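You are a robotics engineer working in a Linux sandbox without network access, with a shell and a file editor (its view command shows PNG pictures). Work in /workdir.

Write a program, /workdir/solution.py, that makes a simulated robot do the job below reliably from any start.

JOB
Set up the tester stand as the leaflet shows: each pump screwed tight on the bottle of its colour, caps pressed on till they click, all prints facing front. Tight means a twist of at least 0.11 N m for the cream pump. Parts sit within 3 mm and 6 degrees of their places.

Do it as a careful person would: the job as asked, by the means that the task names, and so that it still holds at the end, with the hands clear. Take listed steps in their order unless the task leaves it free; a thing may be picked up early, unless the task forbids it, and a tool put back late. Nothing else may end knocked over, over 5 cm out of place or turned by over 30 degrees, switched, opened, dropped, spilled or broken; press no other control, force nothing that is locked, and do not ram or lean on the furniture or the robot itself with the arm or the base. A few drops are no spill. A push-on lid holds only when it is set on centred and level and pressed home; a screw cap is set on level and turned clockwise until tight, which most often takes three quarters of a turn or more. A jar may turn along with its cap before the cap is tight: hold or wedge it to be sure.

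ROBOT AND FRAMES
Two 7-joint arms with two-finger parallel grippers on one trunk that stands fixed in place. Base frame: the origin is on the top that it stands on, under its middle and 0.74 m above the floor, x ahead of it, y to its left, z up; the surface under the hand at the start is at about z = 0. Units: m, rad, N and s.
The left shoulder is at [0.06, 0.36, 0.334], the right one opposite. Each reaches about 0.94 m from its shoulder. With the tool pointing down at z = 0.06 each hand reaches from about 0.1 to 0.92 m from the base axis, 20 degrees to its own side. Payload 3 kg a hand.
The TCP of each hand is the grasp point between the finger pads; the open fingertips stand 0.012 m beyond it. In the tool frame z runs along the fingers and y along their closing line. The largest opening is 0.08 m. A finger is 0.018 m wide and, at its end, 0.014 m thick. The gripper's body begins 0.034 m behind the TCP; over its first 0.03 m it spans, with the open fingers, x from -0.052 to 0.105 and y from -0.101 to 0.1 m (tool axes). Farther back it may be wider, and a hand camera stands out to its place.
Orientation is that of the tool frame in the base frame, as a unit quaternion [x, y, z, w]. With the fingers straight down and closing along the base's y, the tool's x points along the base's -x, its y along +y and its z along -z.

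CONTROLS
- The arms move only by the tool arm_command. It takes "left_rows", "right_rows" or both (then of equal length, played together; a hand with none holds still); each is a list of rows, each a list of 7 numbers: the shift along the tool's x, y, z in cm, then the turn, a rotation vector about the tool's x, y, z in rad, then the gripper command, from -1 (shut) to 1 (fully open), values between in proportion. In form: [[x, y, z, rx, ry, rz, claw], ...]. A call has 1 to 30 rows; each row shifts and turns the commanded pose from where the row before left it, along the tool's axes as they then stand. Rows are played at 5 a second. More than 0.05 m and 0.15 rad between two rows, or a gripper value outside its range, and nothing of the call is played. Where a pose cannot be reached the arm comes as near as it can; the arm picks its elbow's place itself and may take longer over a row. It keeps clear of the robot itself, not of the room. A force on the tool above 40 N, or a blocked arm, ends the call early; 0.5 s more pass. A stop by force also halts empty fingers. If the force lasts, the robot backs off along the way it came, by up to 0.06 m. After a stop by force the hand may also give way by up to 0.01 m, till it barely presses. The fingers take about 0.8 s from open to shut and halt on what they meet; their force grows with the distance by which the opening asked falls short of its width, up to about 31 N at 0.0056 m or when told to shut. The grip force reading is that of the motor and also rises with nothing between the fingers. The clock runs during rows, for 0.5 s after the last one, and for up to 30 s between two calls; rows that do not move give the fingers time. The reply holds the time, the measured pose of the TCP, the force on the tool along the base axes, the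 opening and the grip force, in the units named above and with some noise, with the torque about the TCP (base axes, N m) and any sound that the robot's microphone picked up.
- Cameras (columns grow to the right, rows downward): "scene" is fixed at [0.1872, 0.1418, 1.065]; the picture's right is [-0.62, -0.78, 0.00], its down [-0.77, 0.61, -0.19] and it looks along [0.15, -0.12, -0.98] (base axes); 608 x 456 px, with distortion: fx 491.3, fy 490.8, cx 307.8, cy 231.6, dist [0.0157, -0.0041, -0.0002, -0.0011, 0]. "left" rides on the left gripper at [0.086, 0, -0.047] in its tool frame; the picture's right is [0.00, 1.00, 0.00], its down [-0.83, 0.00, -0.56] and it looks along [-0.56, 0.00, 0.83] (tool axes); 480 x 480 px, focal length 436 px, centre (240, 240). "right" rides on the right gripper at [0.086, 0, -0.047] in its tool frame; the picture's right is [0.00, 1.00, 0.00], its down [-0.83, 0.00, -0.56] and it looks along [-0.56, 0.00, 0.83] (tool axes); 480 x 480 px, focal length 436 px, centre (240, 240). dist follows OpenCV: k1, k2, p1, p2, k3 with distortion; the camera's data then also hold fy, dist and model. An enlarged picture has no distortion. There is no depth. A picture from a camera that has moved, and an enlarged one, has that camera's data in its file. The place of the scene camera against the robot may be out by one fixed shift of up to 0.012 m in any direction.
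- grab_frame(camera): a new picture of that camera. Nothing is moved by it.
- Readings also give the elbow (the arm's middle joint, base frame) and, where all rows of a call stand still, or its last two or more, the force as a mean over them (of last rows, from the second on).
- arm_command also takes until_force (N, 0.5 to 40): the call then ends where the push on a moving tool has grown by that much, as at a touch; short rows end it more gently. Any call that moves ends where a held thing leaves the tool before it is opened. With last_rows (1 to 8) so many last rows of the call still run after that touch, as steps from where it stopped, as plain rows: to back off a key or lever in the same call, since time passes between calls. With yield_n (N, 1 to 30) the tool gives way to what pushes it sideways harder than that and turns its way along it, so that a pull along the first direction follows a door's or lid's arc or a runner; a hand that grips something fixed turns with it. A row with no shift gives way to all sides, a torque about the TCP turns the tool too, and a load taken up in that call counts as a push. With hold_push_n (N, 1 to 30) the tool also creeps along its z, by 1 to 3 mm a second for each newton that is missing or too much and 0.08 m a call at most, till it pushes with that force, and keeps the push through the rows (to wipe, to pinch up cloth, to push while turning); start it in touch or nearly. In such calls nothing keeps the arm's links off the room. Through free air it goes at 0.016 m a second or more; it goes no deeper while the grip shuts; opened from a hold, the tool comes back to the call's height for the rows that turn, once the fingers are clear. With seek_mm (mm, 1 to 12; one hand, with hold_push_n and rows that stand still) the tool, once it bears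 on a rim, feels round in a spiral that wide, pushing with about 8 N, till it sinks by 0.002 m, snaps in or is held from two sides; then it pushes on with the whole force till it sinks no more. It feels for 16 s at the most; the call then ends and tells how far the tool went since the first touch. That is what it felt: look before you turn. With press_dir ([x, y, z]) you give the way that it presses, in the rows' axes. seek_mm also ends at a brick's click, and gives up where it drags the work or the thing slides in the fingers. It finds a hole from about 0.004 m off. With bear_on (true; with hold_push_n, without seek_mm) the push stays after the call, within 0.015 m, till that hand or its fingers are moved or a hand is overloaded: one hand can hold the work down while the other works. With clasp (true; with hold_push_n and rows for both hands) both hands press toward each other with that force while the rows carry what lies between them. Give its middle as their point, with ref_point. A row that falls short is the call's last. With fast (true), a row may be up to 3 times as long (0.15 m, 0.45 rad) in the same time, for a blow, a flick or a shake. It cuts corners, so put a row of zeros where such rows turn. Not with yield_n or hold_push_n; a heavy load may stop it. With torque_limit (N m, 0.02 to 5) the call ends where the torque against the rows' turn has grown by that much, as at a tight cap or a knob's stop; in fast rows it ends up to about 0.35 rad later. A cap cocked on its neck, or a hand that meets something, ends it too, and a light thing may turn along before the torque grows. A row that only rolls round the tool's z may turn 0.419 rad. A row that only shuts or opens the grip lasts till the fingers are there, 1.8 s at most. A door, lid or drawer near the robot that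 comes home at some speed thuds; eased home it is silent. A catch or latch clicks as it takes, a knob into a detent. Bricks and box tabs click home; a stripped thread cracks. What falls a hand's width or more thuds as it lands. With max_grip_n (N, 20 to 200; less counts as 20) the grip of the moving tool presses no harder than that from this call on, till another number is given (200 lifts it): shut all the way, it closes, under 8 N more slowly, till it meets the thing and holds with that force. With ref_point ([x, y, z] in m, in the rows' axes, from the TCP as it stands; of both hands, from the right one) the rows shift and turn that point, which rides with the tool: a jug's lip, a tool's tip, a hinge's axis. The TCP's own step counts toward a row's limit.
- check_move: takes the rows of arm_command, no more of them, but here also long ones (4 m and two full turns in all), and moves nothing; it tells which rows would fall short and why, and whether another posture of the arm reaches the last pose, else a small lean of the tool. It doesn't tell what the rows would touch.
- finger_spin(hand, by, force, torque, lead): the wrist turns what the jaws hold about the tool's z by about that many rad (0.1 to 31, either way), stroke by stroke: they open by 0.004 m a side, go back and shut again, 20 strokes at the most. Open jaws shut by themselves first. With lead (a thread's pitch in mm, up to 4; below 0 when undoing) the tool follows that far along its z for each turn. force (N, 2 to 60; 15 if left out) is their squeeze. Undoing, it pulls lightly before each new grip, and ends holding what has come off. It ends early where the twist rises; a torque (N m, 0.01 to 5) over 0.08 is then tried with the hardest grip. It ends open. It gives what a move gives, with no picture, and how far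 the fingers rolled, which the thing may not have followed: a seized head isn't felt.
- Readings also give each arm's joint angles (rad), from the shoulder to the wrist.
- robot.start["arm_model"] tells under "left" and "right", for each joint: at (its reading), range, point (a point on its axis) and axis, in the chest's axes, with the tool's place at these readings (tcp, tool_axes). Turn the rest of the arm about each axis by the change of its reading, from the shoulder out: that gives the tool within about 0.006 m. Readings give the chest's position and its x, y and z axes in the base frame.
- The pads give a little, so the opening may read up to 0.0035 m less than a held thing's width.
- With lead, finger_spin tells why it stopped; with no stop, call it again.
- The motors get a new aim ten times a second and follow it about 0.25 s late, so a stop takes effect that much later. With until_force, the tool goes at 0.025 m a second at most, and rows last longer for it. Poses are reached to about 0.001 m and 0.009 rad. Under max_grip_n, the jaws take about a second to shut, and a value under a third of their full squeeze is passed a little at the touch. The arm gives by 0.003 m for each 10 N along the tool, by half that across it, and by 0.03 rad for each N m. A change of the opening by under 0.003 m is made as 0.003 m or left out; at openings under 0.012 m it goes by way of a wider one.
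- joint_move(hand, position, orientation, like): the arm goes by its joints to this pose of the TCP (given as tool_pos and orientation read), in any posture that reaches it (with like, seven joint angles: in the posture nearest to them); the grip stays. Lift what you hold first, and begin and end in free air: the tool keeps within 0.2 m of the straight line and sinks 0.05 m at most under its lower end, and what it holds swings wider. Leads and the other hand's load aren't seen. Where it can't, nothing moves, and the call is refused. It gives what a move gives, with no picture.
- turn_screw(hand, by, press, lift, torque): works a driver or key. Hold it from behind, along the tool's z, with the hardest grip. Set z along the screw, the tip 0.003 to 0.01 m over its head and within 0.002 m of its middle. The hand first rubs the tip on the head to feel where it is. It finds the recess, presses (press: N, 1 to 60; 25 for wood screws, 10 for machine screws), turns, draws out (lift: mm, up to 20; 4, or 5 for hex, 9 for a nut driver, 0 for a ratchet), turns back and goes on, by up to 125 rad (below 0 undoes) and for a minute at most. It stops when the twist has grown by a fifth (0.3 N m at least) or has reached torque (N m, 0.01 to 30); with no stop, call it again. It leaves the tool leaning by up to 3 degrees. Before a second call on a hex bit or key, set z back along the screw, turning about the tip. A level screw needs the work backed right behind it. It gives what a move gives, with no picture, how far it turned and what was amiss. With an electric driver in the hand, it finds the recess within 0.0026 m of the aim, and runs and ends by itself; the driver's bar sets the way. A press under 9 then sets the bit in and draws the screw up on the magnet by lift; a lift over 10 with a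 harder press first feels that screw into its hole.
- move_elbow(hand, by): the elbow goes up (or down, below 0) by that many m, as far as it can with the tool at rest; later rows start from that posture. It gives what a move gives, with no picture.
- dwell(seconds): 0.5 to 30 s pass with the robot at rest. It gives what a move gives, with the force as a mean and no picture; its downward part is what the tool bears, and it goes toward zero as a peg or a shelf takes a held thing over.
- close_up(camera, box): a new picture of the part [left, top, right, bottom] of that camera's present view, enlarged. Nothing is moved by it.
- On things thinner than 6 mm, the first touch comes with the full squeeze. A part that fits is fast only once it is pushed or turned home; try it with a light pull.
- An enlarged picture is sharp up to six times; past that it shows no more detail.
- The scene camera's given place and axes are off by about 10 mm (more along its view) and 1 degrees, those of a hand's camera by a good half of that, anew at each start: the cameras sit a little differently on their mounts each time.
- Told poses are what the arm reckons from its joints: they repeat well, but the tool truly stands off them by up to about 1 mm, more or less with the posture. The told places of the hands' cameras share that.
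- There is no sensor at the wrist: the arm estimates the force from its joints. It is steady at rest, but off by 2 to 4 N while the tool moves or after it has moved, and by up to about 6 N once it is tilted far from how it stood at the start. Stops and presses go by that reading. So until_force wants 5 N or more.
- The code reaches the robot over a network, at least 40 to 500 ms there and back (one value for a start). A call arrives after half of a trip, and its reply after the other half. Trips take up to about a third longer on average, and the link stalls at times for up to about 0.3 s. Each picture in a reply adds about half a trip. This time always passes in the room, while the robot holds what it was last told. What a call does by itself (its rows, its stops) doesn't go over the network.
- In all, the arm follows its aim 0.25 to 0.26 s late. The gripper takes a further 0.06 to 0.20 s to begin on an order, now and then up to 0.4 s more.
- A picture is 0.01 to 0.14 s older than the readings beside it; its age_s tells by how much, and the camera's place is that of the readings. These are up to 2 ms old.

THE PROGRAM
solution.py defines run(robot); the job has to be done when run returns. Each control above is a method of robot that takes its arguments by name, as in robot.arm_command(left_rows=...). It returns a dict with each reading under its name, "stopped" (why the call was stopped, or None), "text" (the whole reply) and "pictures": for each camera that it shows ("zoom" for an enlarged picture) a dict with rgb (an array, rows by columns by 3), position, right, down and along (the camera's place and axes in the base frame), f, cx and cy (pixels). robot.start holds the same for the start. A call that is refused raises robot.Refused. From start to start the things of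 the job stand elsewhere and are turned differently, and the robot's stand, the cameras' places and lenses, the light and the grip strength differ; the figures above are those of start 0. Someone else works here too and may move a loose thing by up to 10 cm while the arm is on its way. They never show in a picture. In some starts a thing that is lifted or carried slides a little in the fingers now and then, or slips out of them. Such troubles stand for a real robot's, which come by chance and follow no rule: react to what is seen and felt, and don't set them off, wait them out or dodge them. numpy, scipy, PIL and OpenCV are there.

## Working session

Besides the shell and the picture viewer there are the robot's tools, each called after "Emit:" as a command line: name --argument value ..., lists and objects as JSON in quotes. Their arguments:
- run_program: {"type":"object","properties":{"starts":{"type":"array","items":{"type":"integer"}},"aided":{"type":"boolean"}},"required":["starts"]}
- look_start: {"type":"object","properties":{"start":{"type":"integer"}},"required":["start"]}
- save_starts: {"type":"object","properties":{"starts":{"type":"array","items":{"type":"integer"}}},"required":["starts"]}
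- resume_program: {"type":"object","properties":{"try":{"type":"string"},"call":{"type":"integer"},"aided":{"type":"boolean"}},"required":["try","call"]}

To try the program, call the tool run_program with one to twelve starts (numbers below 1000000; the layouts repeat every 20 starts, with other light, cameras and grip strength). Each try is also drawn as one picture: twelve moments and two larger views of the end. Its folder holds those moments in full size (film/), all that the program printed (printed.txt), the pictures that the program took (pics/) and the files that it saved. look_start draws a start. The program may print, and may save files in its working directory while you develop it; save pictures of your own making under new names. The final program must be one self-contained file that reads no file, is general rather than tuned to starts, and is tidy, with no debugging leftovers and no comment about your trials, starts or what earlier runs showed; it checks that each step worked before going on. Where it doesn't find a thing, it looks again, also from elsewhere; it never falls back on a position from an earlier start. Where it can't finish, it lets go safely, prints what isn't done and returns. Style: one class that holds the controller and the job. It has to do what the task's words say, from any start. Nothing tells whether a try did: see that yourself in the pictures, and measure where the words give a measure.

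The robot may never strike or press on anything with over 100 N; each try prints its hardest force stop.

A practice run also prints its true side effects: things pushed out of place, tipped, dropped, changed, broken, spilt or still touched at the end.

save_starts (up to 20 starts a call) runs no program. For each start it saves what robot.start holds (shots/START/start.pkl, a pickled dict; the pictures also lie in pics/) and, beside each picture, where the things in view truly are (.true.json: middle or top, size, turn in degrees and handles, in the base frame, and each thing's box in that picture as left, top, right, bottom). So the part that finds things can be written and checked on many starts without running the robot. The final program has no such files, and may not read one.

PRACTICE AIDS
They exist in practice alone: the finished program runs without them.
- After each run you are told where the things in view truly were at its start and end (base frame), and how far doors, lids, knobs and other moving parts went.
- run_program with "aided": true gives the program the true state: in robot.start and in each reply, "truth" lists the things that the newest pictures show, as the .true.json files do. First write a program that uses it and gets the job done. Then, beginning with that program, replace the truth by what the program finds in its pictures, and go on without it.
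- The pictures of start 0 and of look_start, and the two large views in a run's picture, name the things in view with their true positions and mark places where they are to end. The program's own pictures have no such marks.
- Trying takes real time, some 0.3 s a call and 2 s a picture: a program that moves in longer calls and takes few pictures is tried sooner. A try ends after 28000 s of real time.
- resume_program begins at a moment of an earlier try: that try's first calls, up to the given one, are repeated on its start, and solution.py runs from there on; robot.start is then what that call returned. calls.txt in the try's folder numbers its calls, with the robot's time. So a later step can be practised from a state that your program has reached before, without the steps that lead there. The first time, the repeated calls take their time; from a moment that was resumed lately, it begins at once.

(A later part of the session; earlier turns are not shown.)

```bash
cd /workdir && cat build.sh && cat src/10_head.py
```

```text
#!/bin/bash
# build.sh [dev tail]
cd /workdir; cat src/[1-8]*.py > solution.py
if [ -n "$1" ]; then cat "$@" >> solution.py; else cat src/90_run.py >> solution.py; fi
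python -m py_compile solution.py
"""Sets up the hand-cream tester stand in the order of its leaflet.

Every part is found in the hand cameras by fitting a model of its shape, and is
measured again in the fingers before it is set in. Poses are 4 x 4 matrices in
the base frame. A part's own frame has its origin under its middle, z up and
its print toward -y; the stand's frame has y toward the wall.
"""
from contextlib import contextmanager, suppress
from itertools import islice, product
from types import SimpleNamespace as Record

import cv2
import numpy as np
from scipy.sparse.csgraph import dijkstra
from scipy.spatial.distance import cdist
from scipy.spatial.transform import Rotation

HANDS = ("left", "right")
COLOURS = ("green", "pink", "orange")  # from the left, as the leaflet shows them
MM = 0.001
DEGREE = np.pi / 180


def frame(place=(0, 0, 0), turn=(0, 0, 0)):
    """A pose from a place and a rotation vector."""
    pose = np.eye(4)
    pose[:3, :3] = Rotation.from_rotvec(turn).as_matrix()
    pose[:3, 3] = place
    return pose


def shift(x=0.0, y=0.0, z=0.0):
    return frame((x, y, z))


def spin(x=0.0, y=0.0, z=0.0):
    return frame(turn=(x, y, z))


def inverse(pose):
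    return np.linalg.inv(pose)


def apply(pose, points):
    return points @ np.swapaxes(pose[..., :3, :3], -1, -2) + pose[..., None, :3, 3]


def turn_of(pose):
    return Rotation.from_matrix(pose[..., :3, :3]).as_rotvec()


def yaw_of(pose):
    return np.arctan2(pose[1, 0], pose[0, 0])


def tilt_of(pose):
    return np.arccos(np.clip(pose[2, 2], -1, 1))


def length(vectors):
    return np.linalg.norm(vectors, axis=-1)


def unit(vectors):
    return vectors / (length(vectors)[..., None] + 1e-12)


def ramp(value, low, high):
    return np.clip((value - low) / (high - low), 0, 1)


def grid(xs, ys, zs, radius=0.0):
    """Balls (x, y, z, radius) on a grid; mm in, m out."""
    return np.array([(*point, radius) for point in product(xs, ys, zs)], float) * MM


def box(half_x, half_y, low, high, x=0.0, y=0.0):
    """The two far corners of a box; mm in, m out."""
    return np.array([(x - half_x, y - half_y, low), (x + half_x, y + half_y, high)]) * MM


def rounded(corners, radius):
    """Points whose hull is the box with its edges rounded by radius (mm)."""
    ways = unit(np.array([w for w in product((0, 0.5, 1), repeat=3) if max(w) == 1]))
    middle, half = corners.mean(0), (corners[1] - corners[0]) / 2 - radius * MM
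    return np.concatenate([middle + np.array(sign) * (half + ways * radius * MM)
                           for sign in product((-1, 1), repeat=3)])


def circle(radius, z, count=32):
    angle = np.linspace(0, 2 * np.pi, count, endpoint=False)
    return np.stack([radius * np.cos(angle), radius * np.sin(angle), np.full(count, z)], 1) * MM


def drum(radius, low, high, bevel=0.0):
    """Points whose hull is an upright cylinder with a bevelled top (mm)."""
    return np.concatenate([circle(radius, low), circle(radius, high - bevel),
                           circle(radius - bevel, high)])


def rim(corners):
    """The top edge of a box, as a loop of points."""
    (x0, y0, _), (x1, y1, z) = corners
    return np.array([(x0, y0, z), (x1, y0, z), (x1, y1, z), (x0, y1, z)])


def strokes(loop, facing, step=5, closed=True):
    """Rows of (point, direction, facing) along a line of points; step in mm."""
    rows = []
    for start, end in zip(loop, np.roll(loop, -1, 0) if closed else loop[1:]):
        count = max(1, int(length(end - start) / (step * MM)))
        parts = (np.arange(count) + 1) / (count + 1)
        rows += [(start + (end - start) * part, unit(end - start), facing) for part in parts]
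    return np.array(rows)


def shape(hulls, boxes, lines=(), rests=(np.eye(4),), turns=1, shades=(), patches=None):
    """A part's model: convex pieces for its outline, boxes for clearance and hiding, lines
    that show on it, the ways it can rest, how many yaws to try, boxes for what stands on it,
    and the pieces that show its colour, if not all do."""
    points = np.concatenate(patches or hulls or boxes)
    extent = np.ptp(points, axis=0)
    return Record(hulls=hulls, boxes=np.array(boxes), rests=rests, turns=turns,
                  shades=np.reshape(shades, (-1, 2, 3)), patches=patches or hulls, round=turns == 1 and bool(hulls),
                  lines=np.concatenate(lines) if lines else np.zeros((0, 3, 3)),
                  middle=points.min(0) + extent / 2, size=length(extent), area=np.prod(np.sort(extent)[1:]))


def stand_shape():
    wells = [(x, 0, 24.5, 18.5, 27.6, 21.6, 36) for x in (-85, 0, 85)]
    wells += [(0, -54, 62, 12, 64.6, 14.6, 20), (0, 60, 102, 3.8, 106.6, 8.4, 34)]
    plate = box(135, 75, 0, 12)
    hulls, boxes, lines = [rounded(plate, 2)], [plate], []
    for x, y, in_x, in_y, out_x, out_y, top in wells:
        outer = box(out_x, out_y, 12, top, x, y)
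        hulls.append(rounded(outer, 0))
        lines += [strokes(rim(outer), UP, 7), strokes(rim(box(in_x, in_y, 12, top, x, y)), UP, 7)]
        for side in (-1, 1):
            boxes.append(box((out_x - in_x) / 2, out_y, 0, top, x + side * (out_x + in_x) / 2, y))
            boxes.append(box(out_x, (out_y - in_y) / 2, 0, top, x, y + side * (out_y + in_y) / 2))
    return shape(hulls, boxes, lines, turns=9)


def about(axis, angles):
    """Rotation matrices about one axis."""
    angles, cross = np.asarray(angles, float)[..., None, None], np.cross(np.eye(3), axis)
    return np.eye(3) + np.sin(angles) * cross + (1 - np.cos(angles)) * (cross @ cross)


def turned(rotations, vectors):
    return np.einsum("...ij,...j->...i", rotations, vectors)


def undone(rotations):
    return np.swapaxes(rotations, -1, -2)


def angle_about(axis, source, target):
    """The turn about an axis that takes source toward target."""
    return np.arctan2(np.cross(source, target) @ axis,
                      (source * target).sum(-1) - (source @ axis) * (target @ axis))


def two_angles(outer, inner, source, target, sign):
    """The turns about two square axes that take source to target, and whether they exist."""
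    first, second = target @ outer, source @ inner
    rest = (source * source).sum(-1) - first ** 2 - second ** 2
    between = (first[..., None] * outer + second[..., None] * inner
               + (sign * np.sqrt(np.maximum(rest, 0)))[..., None] * np.cross(outer, inner))
    return angle_about(outer, between, target), angle_about(inner, source, between), rest >= 0


def pointing(yaw, pitch=0.0):
    """The tool pointing down, its camera toward yaw + 180 degrees; a pitch above 0
    swings the fingers away from the camera's side."""
    return spin(z=yaw) @ spin(y=np.pi - pitch)


UP = np.array([0.0, 0, 1])
QUARTER = np.pi / 2
RACK = [box(90, 35, 0, 8), box(84, 22, 66, 74), box(4, 22, 8, 66, -80), box(4, 22, 8, 66, 80)]
REST = [box(110, 30, 0, 8), box(106.6, 8.4, 8, 32)]
SHAPES = {
    "stand": stand_shape(),
    "shelf": shape([], [box(303, 115, 119, 142, y=318), box(1500, 50, 0, 1500, y=470)]),
    "leaflet": shape([], [box(258, 6, 0, 315)]),
    "rest": shape([rounded(part, 0.5) for part in REST], REST, turns=9, shades=[box(100, 2, 32, 188)]),
    "rack": shape([rounded(part, 1) for part in RACK], RACK, turns=9, shades=[box(69, 14, 74, 114)]),
    "bottle": shape([rounded(box(22, 16, 0, 82), 4), drum(10, 82, 95, 0.8)],
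                    [box(22, 16, 0, 82), box(10, 10, 82, 95)],
                    [strokes(circle(7.5, 95, 24), UP)], turns=7),
    "pump": shape([drum(14, 0, 16, 1), drum(10.5, 16, 23, 1), drum(7.5, 23, 40, 1.2)],
                  [box(14, 14, 0, 16), box(10.5, 10.5, 16, 23), box(7.5, 7.5, 23, 40), box(2, 2, -60, 0)]),
    "cap": shape([drum(13.5, 0, 29, 1.3)], [box(13.5, 13.5, 0, 29)], patches=[drum(13.5, 24, 29, 1.3)]),
    "block": shape([rounded(box(60, 10, 0, 26), 1)], [box(60, 10, 0, 26)], turns=11),
    "card": shape([rounded(box(100, 2, 0, 180), 0)], [box(100, 2, 0, 180)], rests=(), turns=2),
}
HOLDERS = {"pump": ("rack", [shift(x, 0, 0.074) for x in (-0.055, 0, 0.055)]),
           "card": ("rest", [shift(z=0.008)])}
PRINTS = {"bottle": grid(range(-14, 15, 4), [-16], range(34, 70, 4)),
          "block": grid(range(-46, 47, 2), [-10], range(9, 19, 2)),
          "card": grid(range(-90, 91, 10), [-2], range(124, 176, 10))}
LOOSE = (0.03, 0.03, 1e-6, 1e-6, 1e-6, 0.5)  # how far a fit may shift and turn a standing thing
NEAR = (0.005, 0.005, 1e-6, 1e-6, 1e-6, 0.1)
MOUNT_ERROR, ARM_ERROR = np.repeat([0.007, 0.007], 3), np.repeat([0.0005, 0.001], 3)

# The hand without its fingers, as balls in the tool frame.
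HAND = np.concatenate([
    grid((-9, 9), range(-95, 96, 10), [-43], 9), grid((-9, 9), range(-92, 93, 13), [-60], 12),
    grid([0], range(-80, 81, 20), [-88], 25), grid([-38], (-5, 5), (-57, -70), 16),
    grid([60], [0], [-85], 20), grid([0], [0], (-135, -175), 50),
    grid([0], (-78, 72), [-135], 28), grid([92], [0], [-64], 32)])
POLE = np.concatenate([
    grid((-85, -40, 0, 45), [0], [100], 55), grid([0], [0], [35], 70),
    np.linspace((-0.008, 0, 0.1, 0.04), (-0.19, 0, 1.0, 0.04), 18)])
CAMERA_PLACE, CAMERA_PITCH = np.array([0.086, 0, -0.047]), 34 * DEGREE
OPEN = 0.08


def handling(grips, widths, pitches, clear, stages, rests_at=0):
    """How a kind of part is handled (mm, degrees): its grips as (x, height, yaw), its widths
    along x and y, how the hand may lean, how far it must be lifted, the heights over its
    seat at which it is measured, and how far over its seat it first comes to rest."""
    return Record(grips=grips, widths=np.array(widths) * MM, pitches=pitches, clear=clear * MM,
                  stages=np.array(stages) * MM, rests_at=rests_at * MM)


HANDLING = {
    "bottle": handling([(0, 72, yaw) for yaw in (0, 90, 180, 270)], (44, 32), (0, 15, 30, 45, 60), 55, [30]),
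    "pump": handling([(0, 14.5, 0)], (28, 28), (0, 15, 25, 35, 45), 90, [80, 18], 8),
    "cap": handling([(0, 20, 0)], (27, 27), (0, 15, 30, 45), 50, [30, 11], 2.8),
    "block": handling([(x, 26, yaw) for x in (-42.5, 42.5, 0) for yaw in (0, 180)], (120, 20),
                      (0, 15, 30, 45), 75, [14]),
    "card": handling([(x, 170, yaw) for x in (0, -30, 30, -55, 55, -80, 80) for yaw in (0, 180)], (200, 4),
                     (0, 15), 55, [30]),
}
HIGH = 0.135  # a lift that clears all that stands on the table but the card
IN_HAND = (0.004, 0.001, 0.004, 0.004, 0.08, 0.004)  # how a held part may slide, in the tool's axes
# The finished bottles leave the hand no room over the price slot, so the block goes in
# leaning on its front edge and tips back when it is let go.
BLOCK_LEAN = shift(y=-0.0082) @ spin(x=20 * DEGREE) @ shift(y=0.01)
PITCH_OF_THREAD, TWIST, STROKE = 3.0, 0.18, 2.3  # mm, N m, rad
```

```bash
cd /workdir && cat src/20_robot.py
```

```text
class Setback(Exception):
    """A step did not work out; it may be tried again."""


class NoWay(Setback):
    """No plan was found; nothing has moved."""


class TesterStandJob:
    """The controller of both arms and the job."""

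    def __init__(self, robot):
        self.robot = robot
        self.readings = robot.start
        self.arms = {hand: self.model_arm(hand) for hand in HANDS}
        self.mount = {camera: np.eye(4) for camera in (*HANDS, "scene")}
        self.table_colour = {}
        self.random = np.random.default_rng(1)
        self.things = {}
        for kind, colour in (("stand", "slate"), ("shelf", None), ("leaflet", None), ("rack", "wood"),
                             ("rest", "wood"), ("card", "teal"), ("block", "yellow")):
            self.add_thing(kind, kind, colour)
        for colour in COLOURS:
            self.add_thing(f"{colour} bottle", "bottle", colour)
            self.add_thing(f"{colour} pump", "pump", colour)
        for number in (1, 2, 3):
            self.add_thing(f"cap {number}", "cap", "white")
        self.stand = self.things["stand"]
        self.active = None
        self.floor = 0.19  # the arms keep above the tallest part till the table is surveyed

    def add_thing(self, name, kind, colour):
        self.things[name] = Record(name=name, kind=kind, colour=colour, shape=SHAPES[kind],
                                   pose=None, placed=False, front=0.0)

    # The arms' geometry

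    def model_arm(self, hand):
        """An arm's joints at the start, and balls round its links with 15 mm to spare."""
        start = self.robot.start
        model = start["arm_model"][hand]
        chest = shift(*start["chest position"])
        points, axes = apply(chest, np.array(model["point"])), unit(np.array(model["axis"]))
        tool = chest @ frame(model["tcp"], turn_of(np.array(model["tool_axes"]).T))
        shoulder, _, upper, elbow, wrist, _, flange = points
        back, up = unit(axes[4] * (axes[4] @ (elbow - wrist))), -tool[:3, 2]
        bulge = unit(np.cross(up, flange - wrist)) * -np.sign(shoulder[1])
        balls = [(0, shoulder * [1, 1, z], 0.072) for z in (0.25, 0.45, 0.68)]
        balls += [(0, shoulder * [1, 1, 0] - [back_by, 0, -0.01], 0.09) for back_by in (0.015, 0.07)]
        balls += [(1, shoulder + axes[1] * side, 0.07) for side in (-0.06, 0.06)]
        balls += [(2, shoulder + (upper - shoulder) * part, 0.062) for part in (0.3, 0.55, 0.8)]
        balls += [(3, elbow + axes[3] * side, 0.062) for side in (-0.055, 0.055)]
        balls += [(4, wrist + back * way, 0.062) for way in (0.3, 0.23)]
        balls += [(5, wrist + back * way + bulge * out, 0.045)
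                  for way, out in ((0.17, 0.04), (0.115, 0.07), (0.06, 0.08), (0, 0.08))]
        balls += [(6, wrist + bulge * 0.01, 0.058)]
        balls += [(6, flange + up * way, 0.05) for way in (0.1, 0.145)]
        return Record(hand=hand, zero=np.array(model["at"]), limits=np.array(model["range"]),
                      points=points, axes=axes, tool=tool, base=shoulder * [1, 1, 0],
                      links=np.array([ball[0] for ball in balls]),
                      centres=np.array([ball[1] for ball in balls]),
                      radii=np.array([ball[2] for ball in balls]) + 0.015,
                      opening=OPEN, load=None, grasp=None, held_width=0.0, park=None,
                      visited=[], shunned=[])

    @staticmethod
    def link_poses(arm, postures):
        """How each link has moved since the start."""
        poses = [np.broadcast_to(np.eye(4), postures.shape[:-1] + (4, 4))]
        for point, axis, angles in zip(arm.points, arm.axes, np.moveaxis(postures - arm.zero, -1, 0)):
            joint = poses[0].copy()
            joint[..., :3, :3] = about(axis, angles)
            joint[..., :3, 3] = point - joint[..., :3, :3] @ point
            poses.append(poses[-1] @ joint)
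        return np.stack(poses, -3)

    def tool_at(self, arm, postures):
        return self.link_poses(arm, postures)[..., 7, :, :] @ arm.tool

    @staticmethod
    def postures_for(arm, pose):
        """The postures that reach a tool pose, for many angles of the last joint."""
        axes, points = arm.axes, arm.points
        last = np.arange(*arm.limits[6], 0.04) - arm.zero[6]
        whole, back = pose[:3, :3] @ arm.tool[:3, :3].T, about(axes[6], -last)
        turn = whole @ back
        offset = turned(whole, points[6] - back @ points[6] - arm.tool[:3, 3]) + pose[:3, 3]
        span = length(turn @ points[4] + offset - points[0])
        fore, upper = points[4] - points[3], points[0] - points[3]
        cosine = (fore @ fore + upper @ upper - span ** 2) / (2 * length(fore) * length(upper))
        shoulder = turned(undone(turn), points[0] - offset) - points[4]
        middle, found = arm.limits.mean(1), []
        for elbow_sign, wrist_sign in product((1, -1), repeat=2):
            bend = angle_about(axes[3], fore, upper) + elbow_sign * np.arccos(np.clip(cosine, -1, 1))
            elbow = about(axes[3], bend)
            *wrist, exists = two_angles(axes[4], axes[5], shoulder,
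                                        turned(undone(elbow), upper) - fore, wrist_sign)
            rest = turn @ undone(elbow @ about(axes[4], wrist[0]) @ about(axes[5], wrist[1]))
            for sign in (1, -1):
                *swing, _ = two_angles(axes[0], axes[1], axes[2], rest @ axes[2], sign)
                twist = undone(about(axes[0], swing[0]) @ about(axes[1], swing[1])) @ rest
                angles = [*swing, angle_about(axes[2], axes[1], twist @ axes[1]), bend, *wrist, last]
                postures = (np.stack(angles, -1) + arm.zero - middle + np.pi) % (2 * np.pi) - np.pi + middle
                inside = (postures > arm.limits[:, 0] + 0.08) & (postures < arm.limits[:, 1] - 0.08)
                found.append(postures[exists & (abs(cosine) < 0.985) & inside.all(1)])
        return np.concatenate(found)

    @staticmethod
    def hand_balls(opening, load=None, grasp=None):
        """Balls round the fingers, the hand and its load, in the tool frame."""
        half = opening / MM / 2
        parts = [grid(xs, (-half - out, half + out), zs, radius) for xs, out, zs, radius in (
            ((-3, 3), 6, (6, -2), 6), ([0], 9.5, [-12], 9.5), ((0,), 14, [-25], 13))] + [HAND]
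        for low, high in load.shape.boxes / MM if load else ():
            radius = max(6, min(high - low) / 2)
            balls = grid(*(np.linspace(a + radius * 0.7, b - radius * 0.7, int((b - a) / radius / 2.5) + 2)
                           for a, b in zip(low, high)), radius)
            parts.append(np.column_stack([apply(inverse(grasp), balls[:, :3]), balls[:, 3]]))
        return np.concatenate(parts)

    def arm_balls(self, arm, postures, carried):
        """Centres and radii of an arm's balls and of those that its tool carries."""
        links = self.link_poses(arm, postures)
        own = links[..., arm.links, :, :]
        centres = np.concatenate([turned(own[..., :3, :3], arm.centres) + own[..., :3, 3],
                                  apply(links[..., 7, :, :] @ arm.tool, carried[:, :3])], -2)
        return centres, np.append(arm.radii, carried[:, 3])

    def carried_by(self, arm):
        return self.hand_balls(self.width(arm), arm.load, arm.grasp)

    def other(self, arm):
        return self.arms[HANDS[1 - HANDS.index(arm.hand)]]

    # Clearance

    def room_gaps(self, centres, radii, skip=(), floor=-1.0, within=0.06):
        """How far each ball stays off the things and above a floor; at most within."""
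        points = centres.reshape(-1, 3)
        radii = np.broadcast_to(radii, centres.shape[:-1]).ravel()
        gaps = np.minimum(points[:, 2] - radii - floor, within)
        held = [arm.load for arm in self.arms.values()]
        for thing in self.things.values():
            if thing.pose is None or any(thing is spared for spared in (*skip, *held)):
                continue
            local, boxes = (points - thing.pose[:3, 3]) @ thing.pose[:3, :3], thing.shape.boxes
            if thing.shape.round:
                local = np.column_stack([length(local[:, :2]), 0 * radii, local[:, 2]])
            outside = np.maximum(boxes[:, 0].min(0) - local, local - boxes[:, 1].max(0)).max(1)
            near = np.flatnonzero(outside - radii < within)
            local = local[near, None]
            apart = length(np.maximum(np.maximum(boxes[:, 0] - local, local - boxes[:, 1]), 0))
            gaps[near] = np.minimum(gaps[near], apart.min(1, initial=1) - radii[near])
        return gaps.reshape(centres.shape[:-1])

    def hand_gaps(self, poses, carried, skip=()):
        return self.room_gaps(apply(poses, carried[:, :3]), carried[:, 3], skip, self.floor)

    def clearance(self, arm, postures, carried, skip=(), partner=None):
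        """The least gap of each posture to the room and the robot. partner is the other
        arm's posture, if not its present one."""
        other = self.other(arm)
        centres, radii = self.arm_balls(arm, postures, carried)
        links = np.append(arm.links, np.full(len(carried), 7))
        moving, outer, inner = links >= 2, links >= 6, links <= 2
        moved = centres[:, moving]
        gaps = self.room_gaps(moved, radii[moving], skip, self.floor).min(1)
        fixed, sizes = self.arm_balls(other, self.posture(other) if partner is None else partner,
                                      self.carried_by(other))
        fixed = np.vstack([fixed, POLE[:, :3], self.robot.start["pictures"]["scene"]["position"]])
        sizes = np.concatenate([sizes, POLE[:, 3], [0.06]])
        points = moved.reshape(-1, 3)
        near = (np.maximum(points.min(0) - fixed, fixed - points.max(0)).max(1) - sizes) < 0.13
        apart = (cdist(points, fixed[near]) - sizes[near]).min(1, initial=1)
        gaps = np.minimum(gaps, (apart.reshape(len(postures), -1) - radii[moving]).min(1))
        for first, second, spare in ((outer, inner, 0.01), (links == 7, (links == 4) | (links == 3), 0.0)):
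            apart = length(centres[:, first, None] - centres[:, None, second])
            gaps = np.minimum(gaps, (apart - radii[first, None] - radii[second]).min((1, 2)) + spare)
        return gaps

    # Readings and plain moves

    def call(self, control, **arguments):
        reply = getattr(self.robot, control)(**arguments)
        if "left_tool_pos" in reply:
            self.readings = reply
        for arm in self.arms.values():
            if arm.load:
                arm.load.pose = self.tool(arm) @ inverse(arm.grasp)
        return reply

    def tool(self, arm):
        return frame(self.readings[f"{arm.hand}_tool_pos"],
                     Rotation.from_quat(self.readings[f"{arm.hand}_orientation"]).as_rotvec())

    def posture(self, arm):
        return np.array(self.readings[f"{arm.hand}_joint angles"])

    def width(self, arm):
        return self.readings[f"{arm.hand}_gripper_width"]

    def play(self, arm, steps, **options):
        """Plays rows of a shift (m) and a turn, in the tool's axes."""
        claw = float(np.clip(2 * arm.opening / OPEN - 1, -1, 1))
        rows = [[*map(float, np.multiply(step, [100] * 3 + [1] * 3)), claw] for step in steps]
        for first in range(0, len(rows), 30):
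            reply = self.call("arm_command", **{f"{arm.hand}_rows": rows[first:first + 30]}, **options)
            if reply["stopped"]:
                break
        return reply

    def steps_to(self, arm, pose, stride):
        start = self.tool(arm)
        way, turn = pose[:3, 3] - start[:3, 3], turn_of(inverse(start) @ pose)
        count = int(max(length(way) / stride, length(turn) / 0.12)) + 1
        return [np.append(way @ (start @ spin(*turn * index / count))[:3, :3], turn) / count
                for index in range(count)]

    def glide(self, arm, pose, stride=0.02, touch=None):
        """Moves the tool in a straight line; with touch, till it meets that force.
        Tells whether it was stopped."""
        options = {"until_force": touch} if touch else {}
        return bool(self.play(arm, self.steps_to(arm, pose, stride) + [np.zeros(6)], **options)["stopped"])

    def settle(self, arm, pose, point=np.zeros(3)):
        """Moves to a pose close by, till a point of the tool frame is right where it belongs."""
        for _ in range(3):
            if length(apply(pose, point[None]) - apply(self.tool(arm), point[None]))[0] < 0.0006:
                break
            self.glide(arm, pose)

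    def set_fingers(self, arm, opening):
        arm.opening = opening
        self.play(arm, [np.zeros(6)])

    def rise(self, arm, height):
        self.glide(arm, shift(z=height) @ self.tool(arm))

    # Planning

    def strain(self, arm, postures):
        """How awkward postures are: near their limits, twisted, far from the present one,
        or like one that led to trouble."""
        room = np.minimum(postures - arm.limits[:, 0], arm.limits[:, 1] - postures)
        return (1.5 * np.exp(-room / 0.15).sum(-1) + 0.25 * postures[:, 2] ** 2 + 0.15 * postures[:, 4] ** 2
                + 0.15 * abs(postures - self.posture(arm)) @ [1, 1, 1, 1, 1, 1, 0.4]
                + sum(4 * np.exp(-length(postures - other) ** 2) for other in arm.shunned))

    def best_posture(self, arm, poses, carried, skip=(), partner=None, extra=None):
        """The least awkward posture at the first pose from which the arm follows the others
        clear of everything, as (cost, posture). extra adds to the cost of postures."""
        tracks = []
        for pose in poses:
            postures = self.postures_for(arm, pose)
            if not len(postures):
                return None
            if tracks:
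                apart = cdist(tracks[-1], postures)
                keep = apart.min(1) < 0.65
                tracks = [track[keep] for track in tracks]
                postures = postures[apart.argmin(1)[keep]]
            tracks.append(postures)
        costs = np.mean([self.strain(arm, track) for track in tracks], 0)
        costs = costs + (extra(tracks[0]) if extra else 0)
        order = np.argsort(costs)
        for batch in (order[:16:2], order[16::4][:24]):
            if not len(batch):
                break
            gaps = self.clearance(arm, tracks[0][batch], carried, skip, partner)
            fits = gaps > 0.008
            total = costs[batch] + 30 * np.maximum(0.03 - gaps, 0)
            for track in tracks[1:]:
                gaps = self.clearance(arm, track[batch], self.hand_balls(OPEN)[-5:-1], skip, partner)
                fits &= gaps > 0.002
                total += 30 * np.maximum(0.02 - gaps, 0)
            if fits.any():
                best = np.where(fits, total, np.inf).argmin()
                return total[best], tracks[0][batch[best]]
        return None

    def leg_is_clear(self, arm, start, goal, carried, margins, margin, lean):
        """Whether a move by the joints keeps its margin, which tapers to what its ends have."""
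        travel = abs(goal - start) @ [0.6, 0.6, 0.4, 0.5, 0.25, 0.3, 0.15]
        parts = np.linspace(0, 1, int(travel / 0.03) + 3)
        postures = start + parts[:, None] * (goal - start)
        if arm.load and ((self.tool_at(arm, postures) @ inverse(arm.grasp))[:, 2, 2] < lean).any():
            return False
        need = np.minimum(margin, np.minimum(margins[0] + 3 * margin * parts * travel,
                                             margins[1] + 3 * margin * (1 - parts) * travel)) - 0.003
        return all((self.clearance(arm, postures[some], carried) >= need[some]).all()
                   for some in (slice(1, None, 3), slice(0, None, 3), slice(2, None, 3)))

    def waypoints(self, arm, start, goal, scatter):
        """Postures worth passing through between two others."""
        found = arm.visited[-12:]
        for end in (start, goal):
            pose = self.tool_at(arm, end)
            inward = unit((arm.base - pose[:3, 3]) * [1, 1, 0])
            for up, back in ((0.07, 0), (0.16, 0), (0.1, 0.12), (0.1, -0.12), (0.28, 0)):
                postures = self.postures_for(arm, shift(*up * UP + back * inward) @ pose)
                if len(postures):
                    found.append(postures[length(postures - end).argmin()])
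        for part in (0, 0.3, 0.5, 0.7, 1):
            blend = start + part * (goal - start)
            for shoulder, elbow in ((-0.3, 2.2), (-0.7, 2.4), (-1.2, 2.3), (0.0, 1.7)):
                found.append(np.array([blend[0] + blend[2], shoulder, 0, elbow,
                                       0, np.pi - elbow - shoulder, blend[6]]))
        found = np.array(found)
        strays = found[self.random.integers(len(found), size=scatter)]
        found = np.vstack([found, strays + self.random.normal(0, 0.45, strays.shape)])
        return np.clip(found, arm.limits[:, 0] + 0.12, arm.limits[:, 1] - 0.12)

    def route(self, arm, goal):
        """Postures that lead to the goal clear of everything; legs are checked as needed."""
        start, carried = self.posture(arm), self.carried_by(arm)
        ends = np.array([start, goal])
        lean = (self.tool_at(arm, ends) @ inverse(arm.grasp))[:, 2, 2].min() - 0.25 if arm.load else -1
        if self.leg_is_clear(arm, start, goal, carried, self.clearance(arm, ends, carried), 0.025, lean):
            return [goal]
        for scatter, margin in ((0, 0.025), (60, 0.025), (60, 0.014), (200, 0.008)):
            nodes = np.vstack([ends, self.waypoints(arm, start, goal, scatter)])
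            margins = self.clearance(arm, nodes, carried)
            keep = (margins > min(0.8 * margin, *margins[:2])) | (np.arange(len(nodes)) < 2)
            nodes, margins = nodes[keep], margins[keep]
            costs, clear = cdist(nodes, nodes) + 0.5, set()
            for _ in range(150):
                before = dijkstra(costs, indices=1, return_predecessors=True)[1]
                path = [0]
                while path[-1] > -1 and path[-1] != 1:
                    path.append(before[path[-1]])
                if path[-1] != 1:
                    break
                for leg in zip(path, path[1:]):
                    if leg in clear or self.leg_is_clear(arm, *nodes[list(leg)], carried,
                                                         margins[list(leg)], margin, lean):
                        clear.add(leg)
                    else:
                        costs[leg] = costs[leg[::-1]] = 0
                        break
                else:
                    return list(nodes[path[1:]])
        arm.shunned.append(goal)
        raise NoWay(f"the {arm.hand} arm finds no clear way")

    def swing(self, arm, goal, depth=0):
        """One leg of a route, in pieces that stay near a straight line."""
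        start = self.posture(arm)
        poses = self.tool_at(arm, np.linspace(start, goal, 9))
        places = poses[:, :3, 3]
        straight = (length(places - np.linspace(places[0], places[-1], 9)).max() < 0.15
                    and places[:, 2].min() > min(places[[0, -1], 2]) - 0.035)
        if straight or depth > 2:
            try:
                reply = self.call("joint_move", hand=arm.hand, position=places[-1].tolist(),
                                  orientation=Rotation.from_matrix(poses[-1, :3, :3]).as_quat().tolist(),
                                  like=goal.tolist())
                if reply["stopped"]:
                    raise Setback(f"the {arm.hand} arm was stopped on its way: {reply['stopped']}")
                return
            except self.robot.Refused as refusal:
                if depth > 1:
                    raise Setback(f"the {arm.hand} arm's move was refused: {refusal}") from None
        self.swing(arm, (start + goal) / 2, depth + 1)
        self.swing(arm, goal, depth + 1)

    def travel(self, arm, goal):
        if abs(goal - self.posture(arm)).max() > 0.02:
            for posture in self.route(arm, goal):
                arm.visited.append(self.posture(arm))
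                self.swing(arm, posture)

    def parking(self, arm):
        """A posture out of the other arm's way: swung out to its own side, or else folded."""
        if arm.park is None:
            postures = np.array([(swing, shoulder, 0, elbow, 0, np.pi - elbow - shoulder, 0)
                                 for swing, shoulder, elbow in ((-1.6, -0.55, 2.4), (0, -1.15, 2.35),
                                                                (0.3, -1.15, 2.35), (-1.6, -1.15, 2.35))])
            gaps = self.clearance(arm, postures, self.hand_balls(OPEN), partner=postures[0])
            arm.park = postures[np.minimum(gaps, 0.045).argmax()]
        return arm.park

    def take_turn(self, arm, posture):
        """Gets the other arm out of the way and brings this one to a posture."""
        other, self.active = self.other(arm), arm
        if not other.load and abs(self.parking(other) - self.posture(other)).max() > 0.15:
            self.travel(other, self.parking(other))
        self.travel(arm, posture)
```

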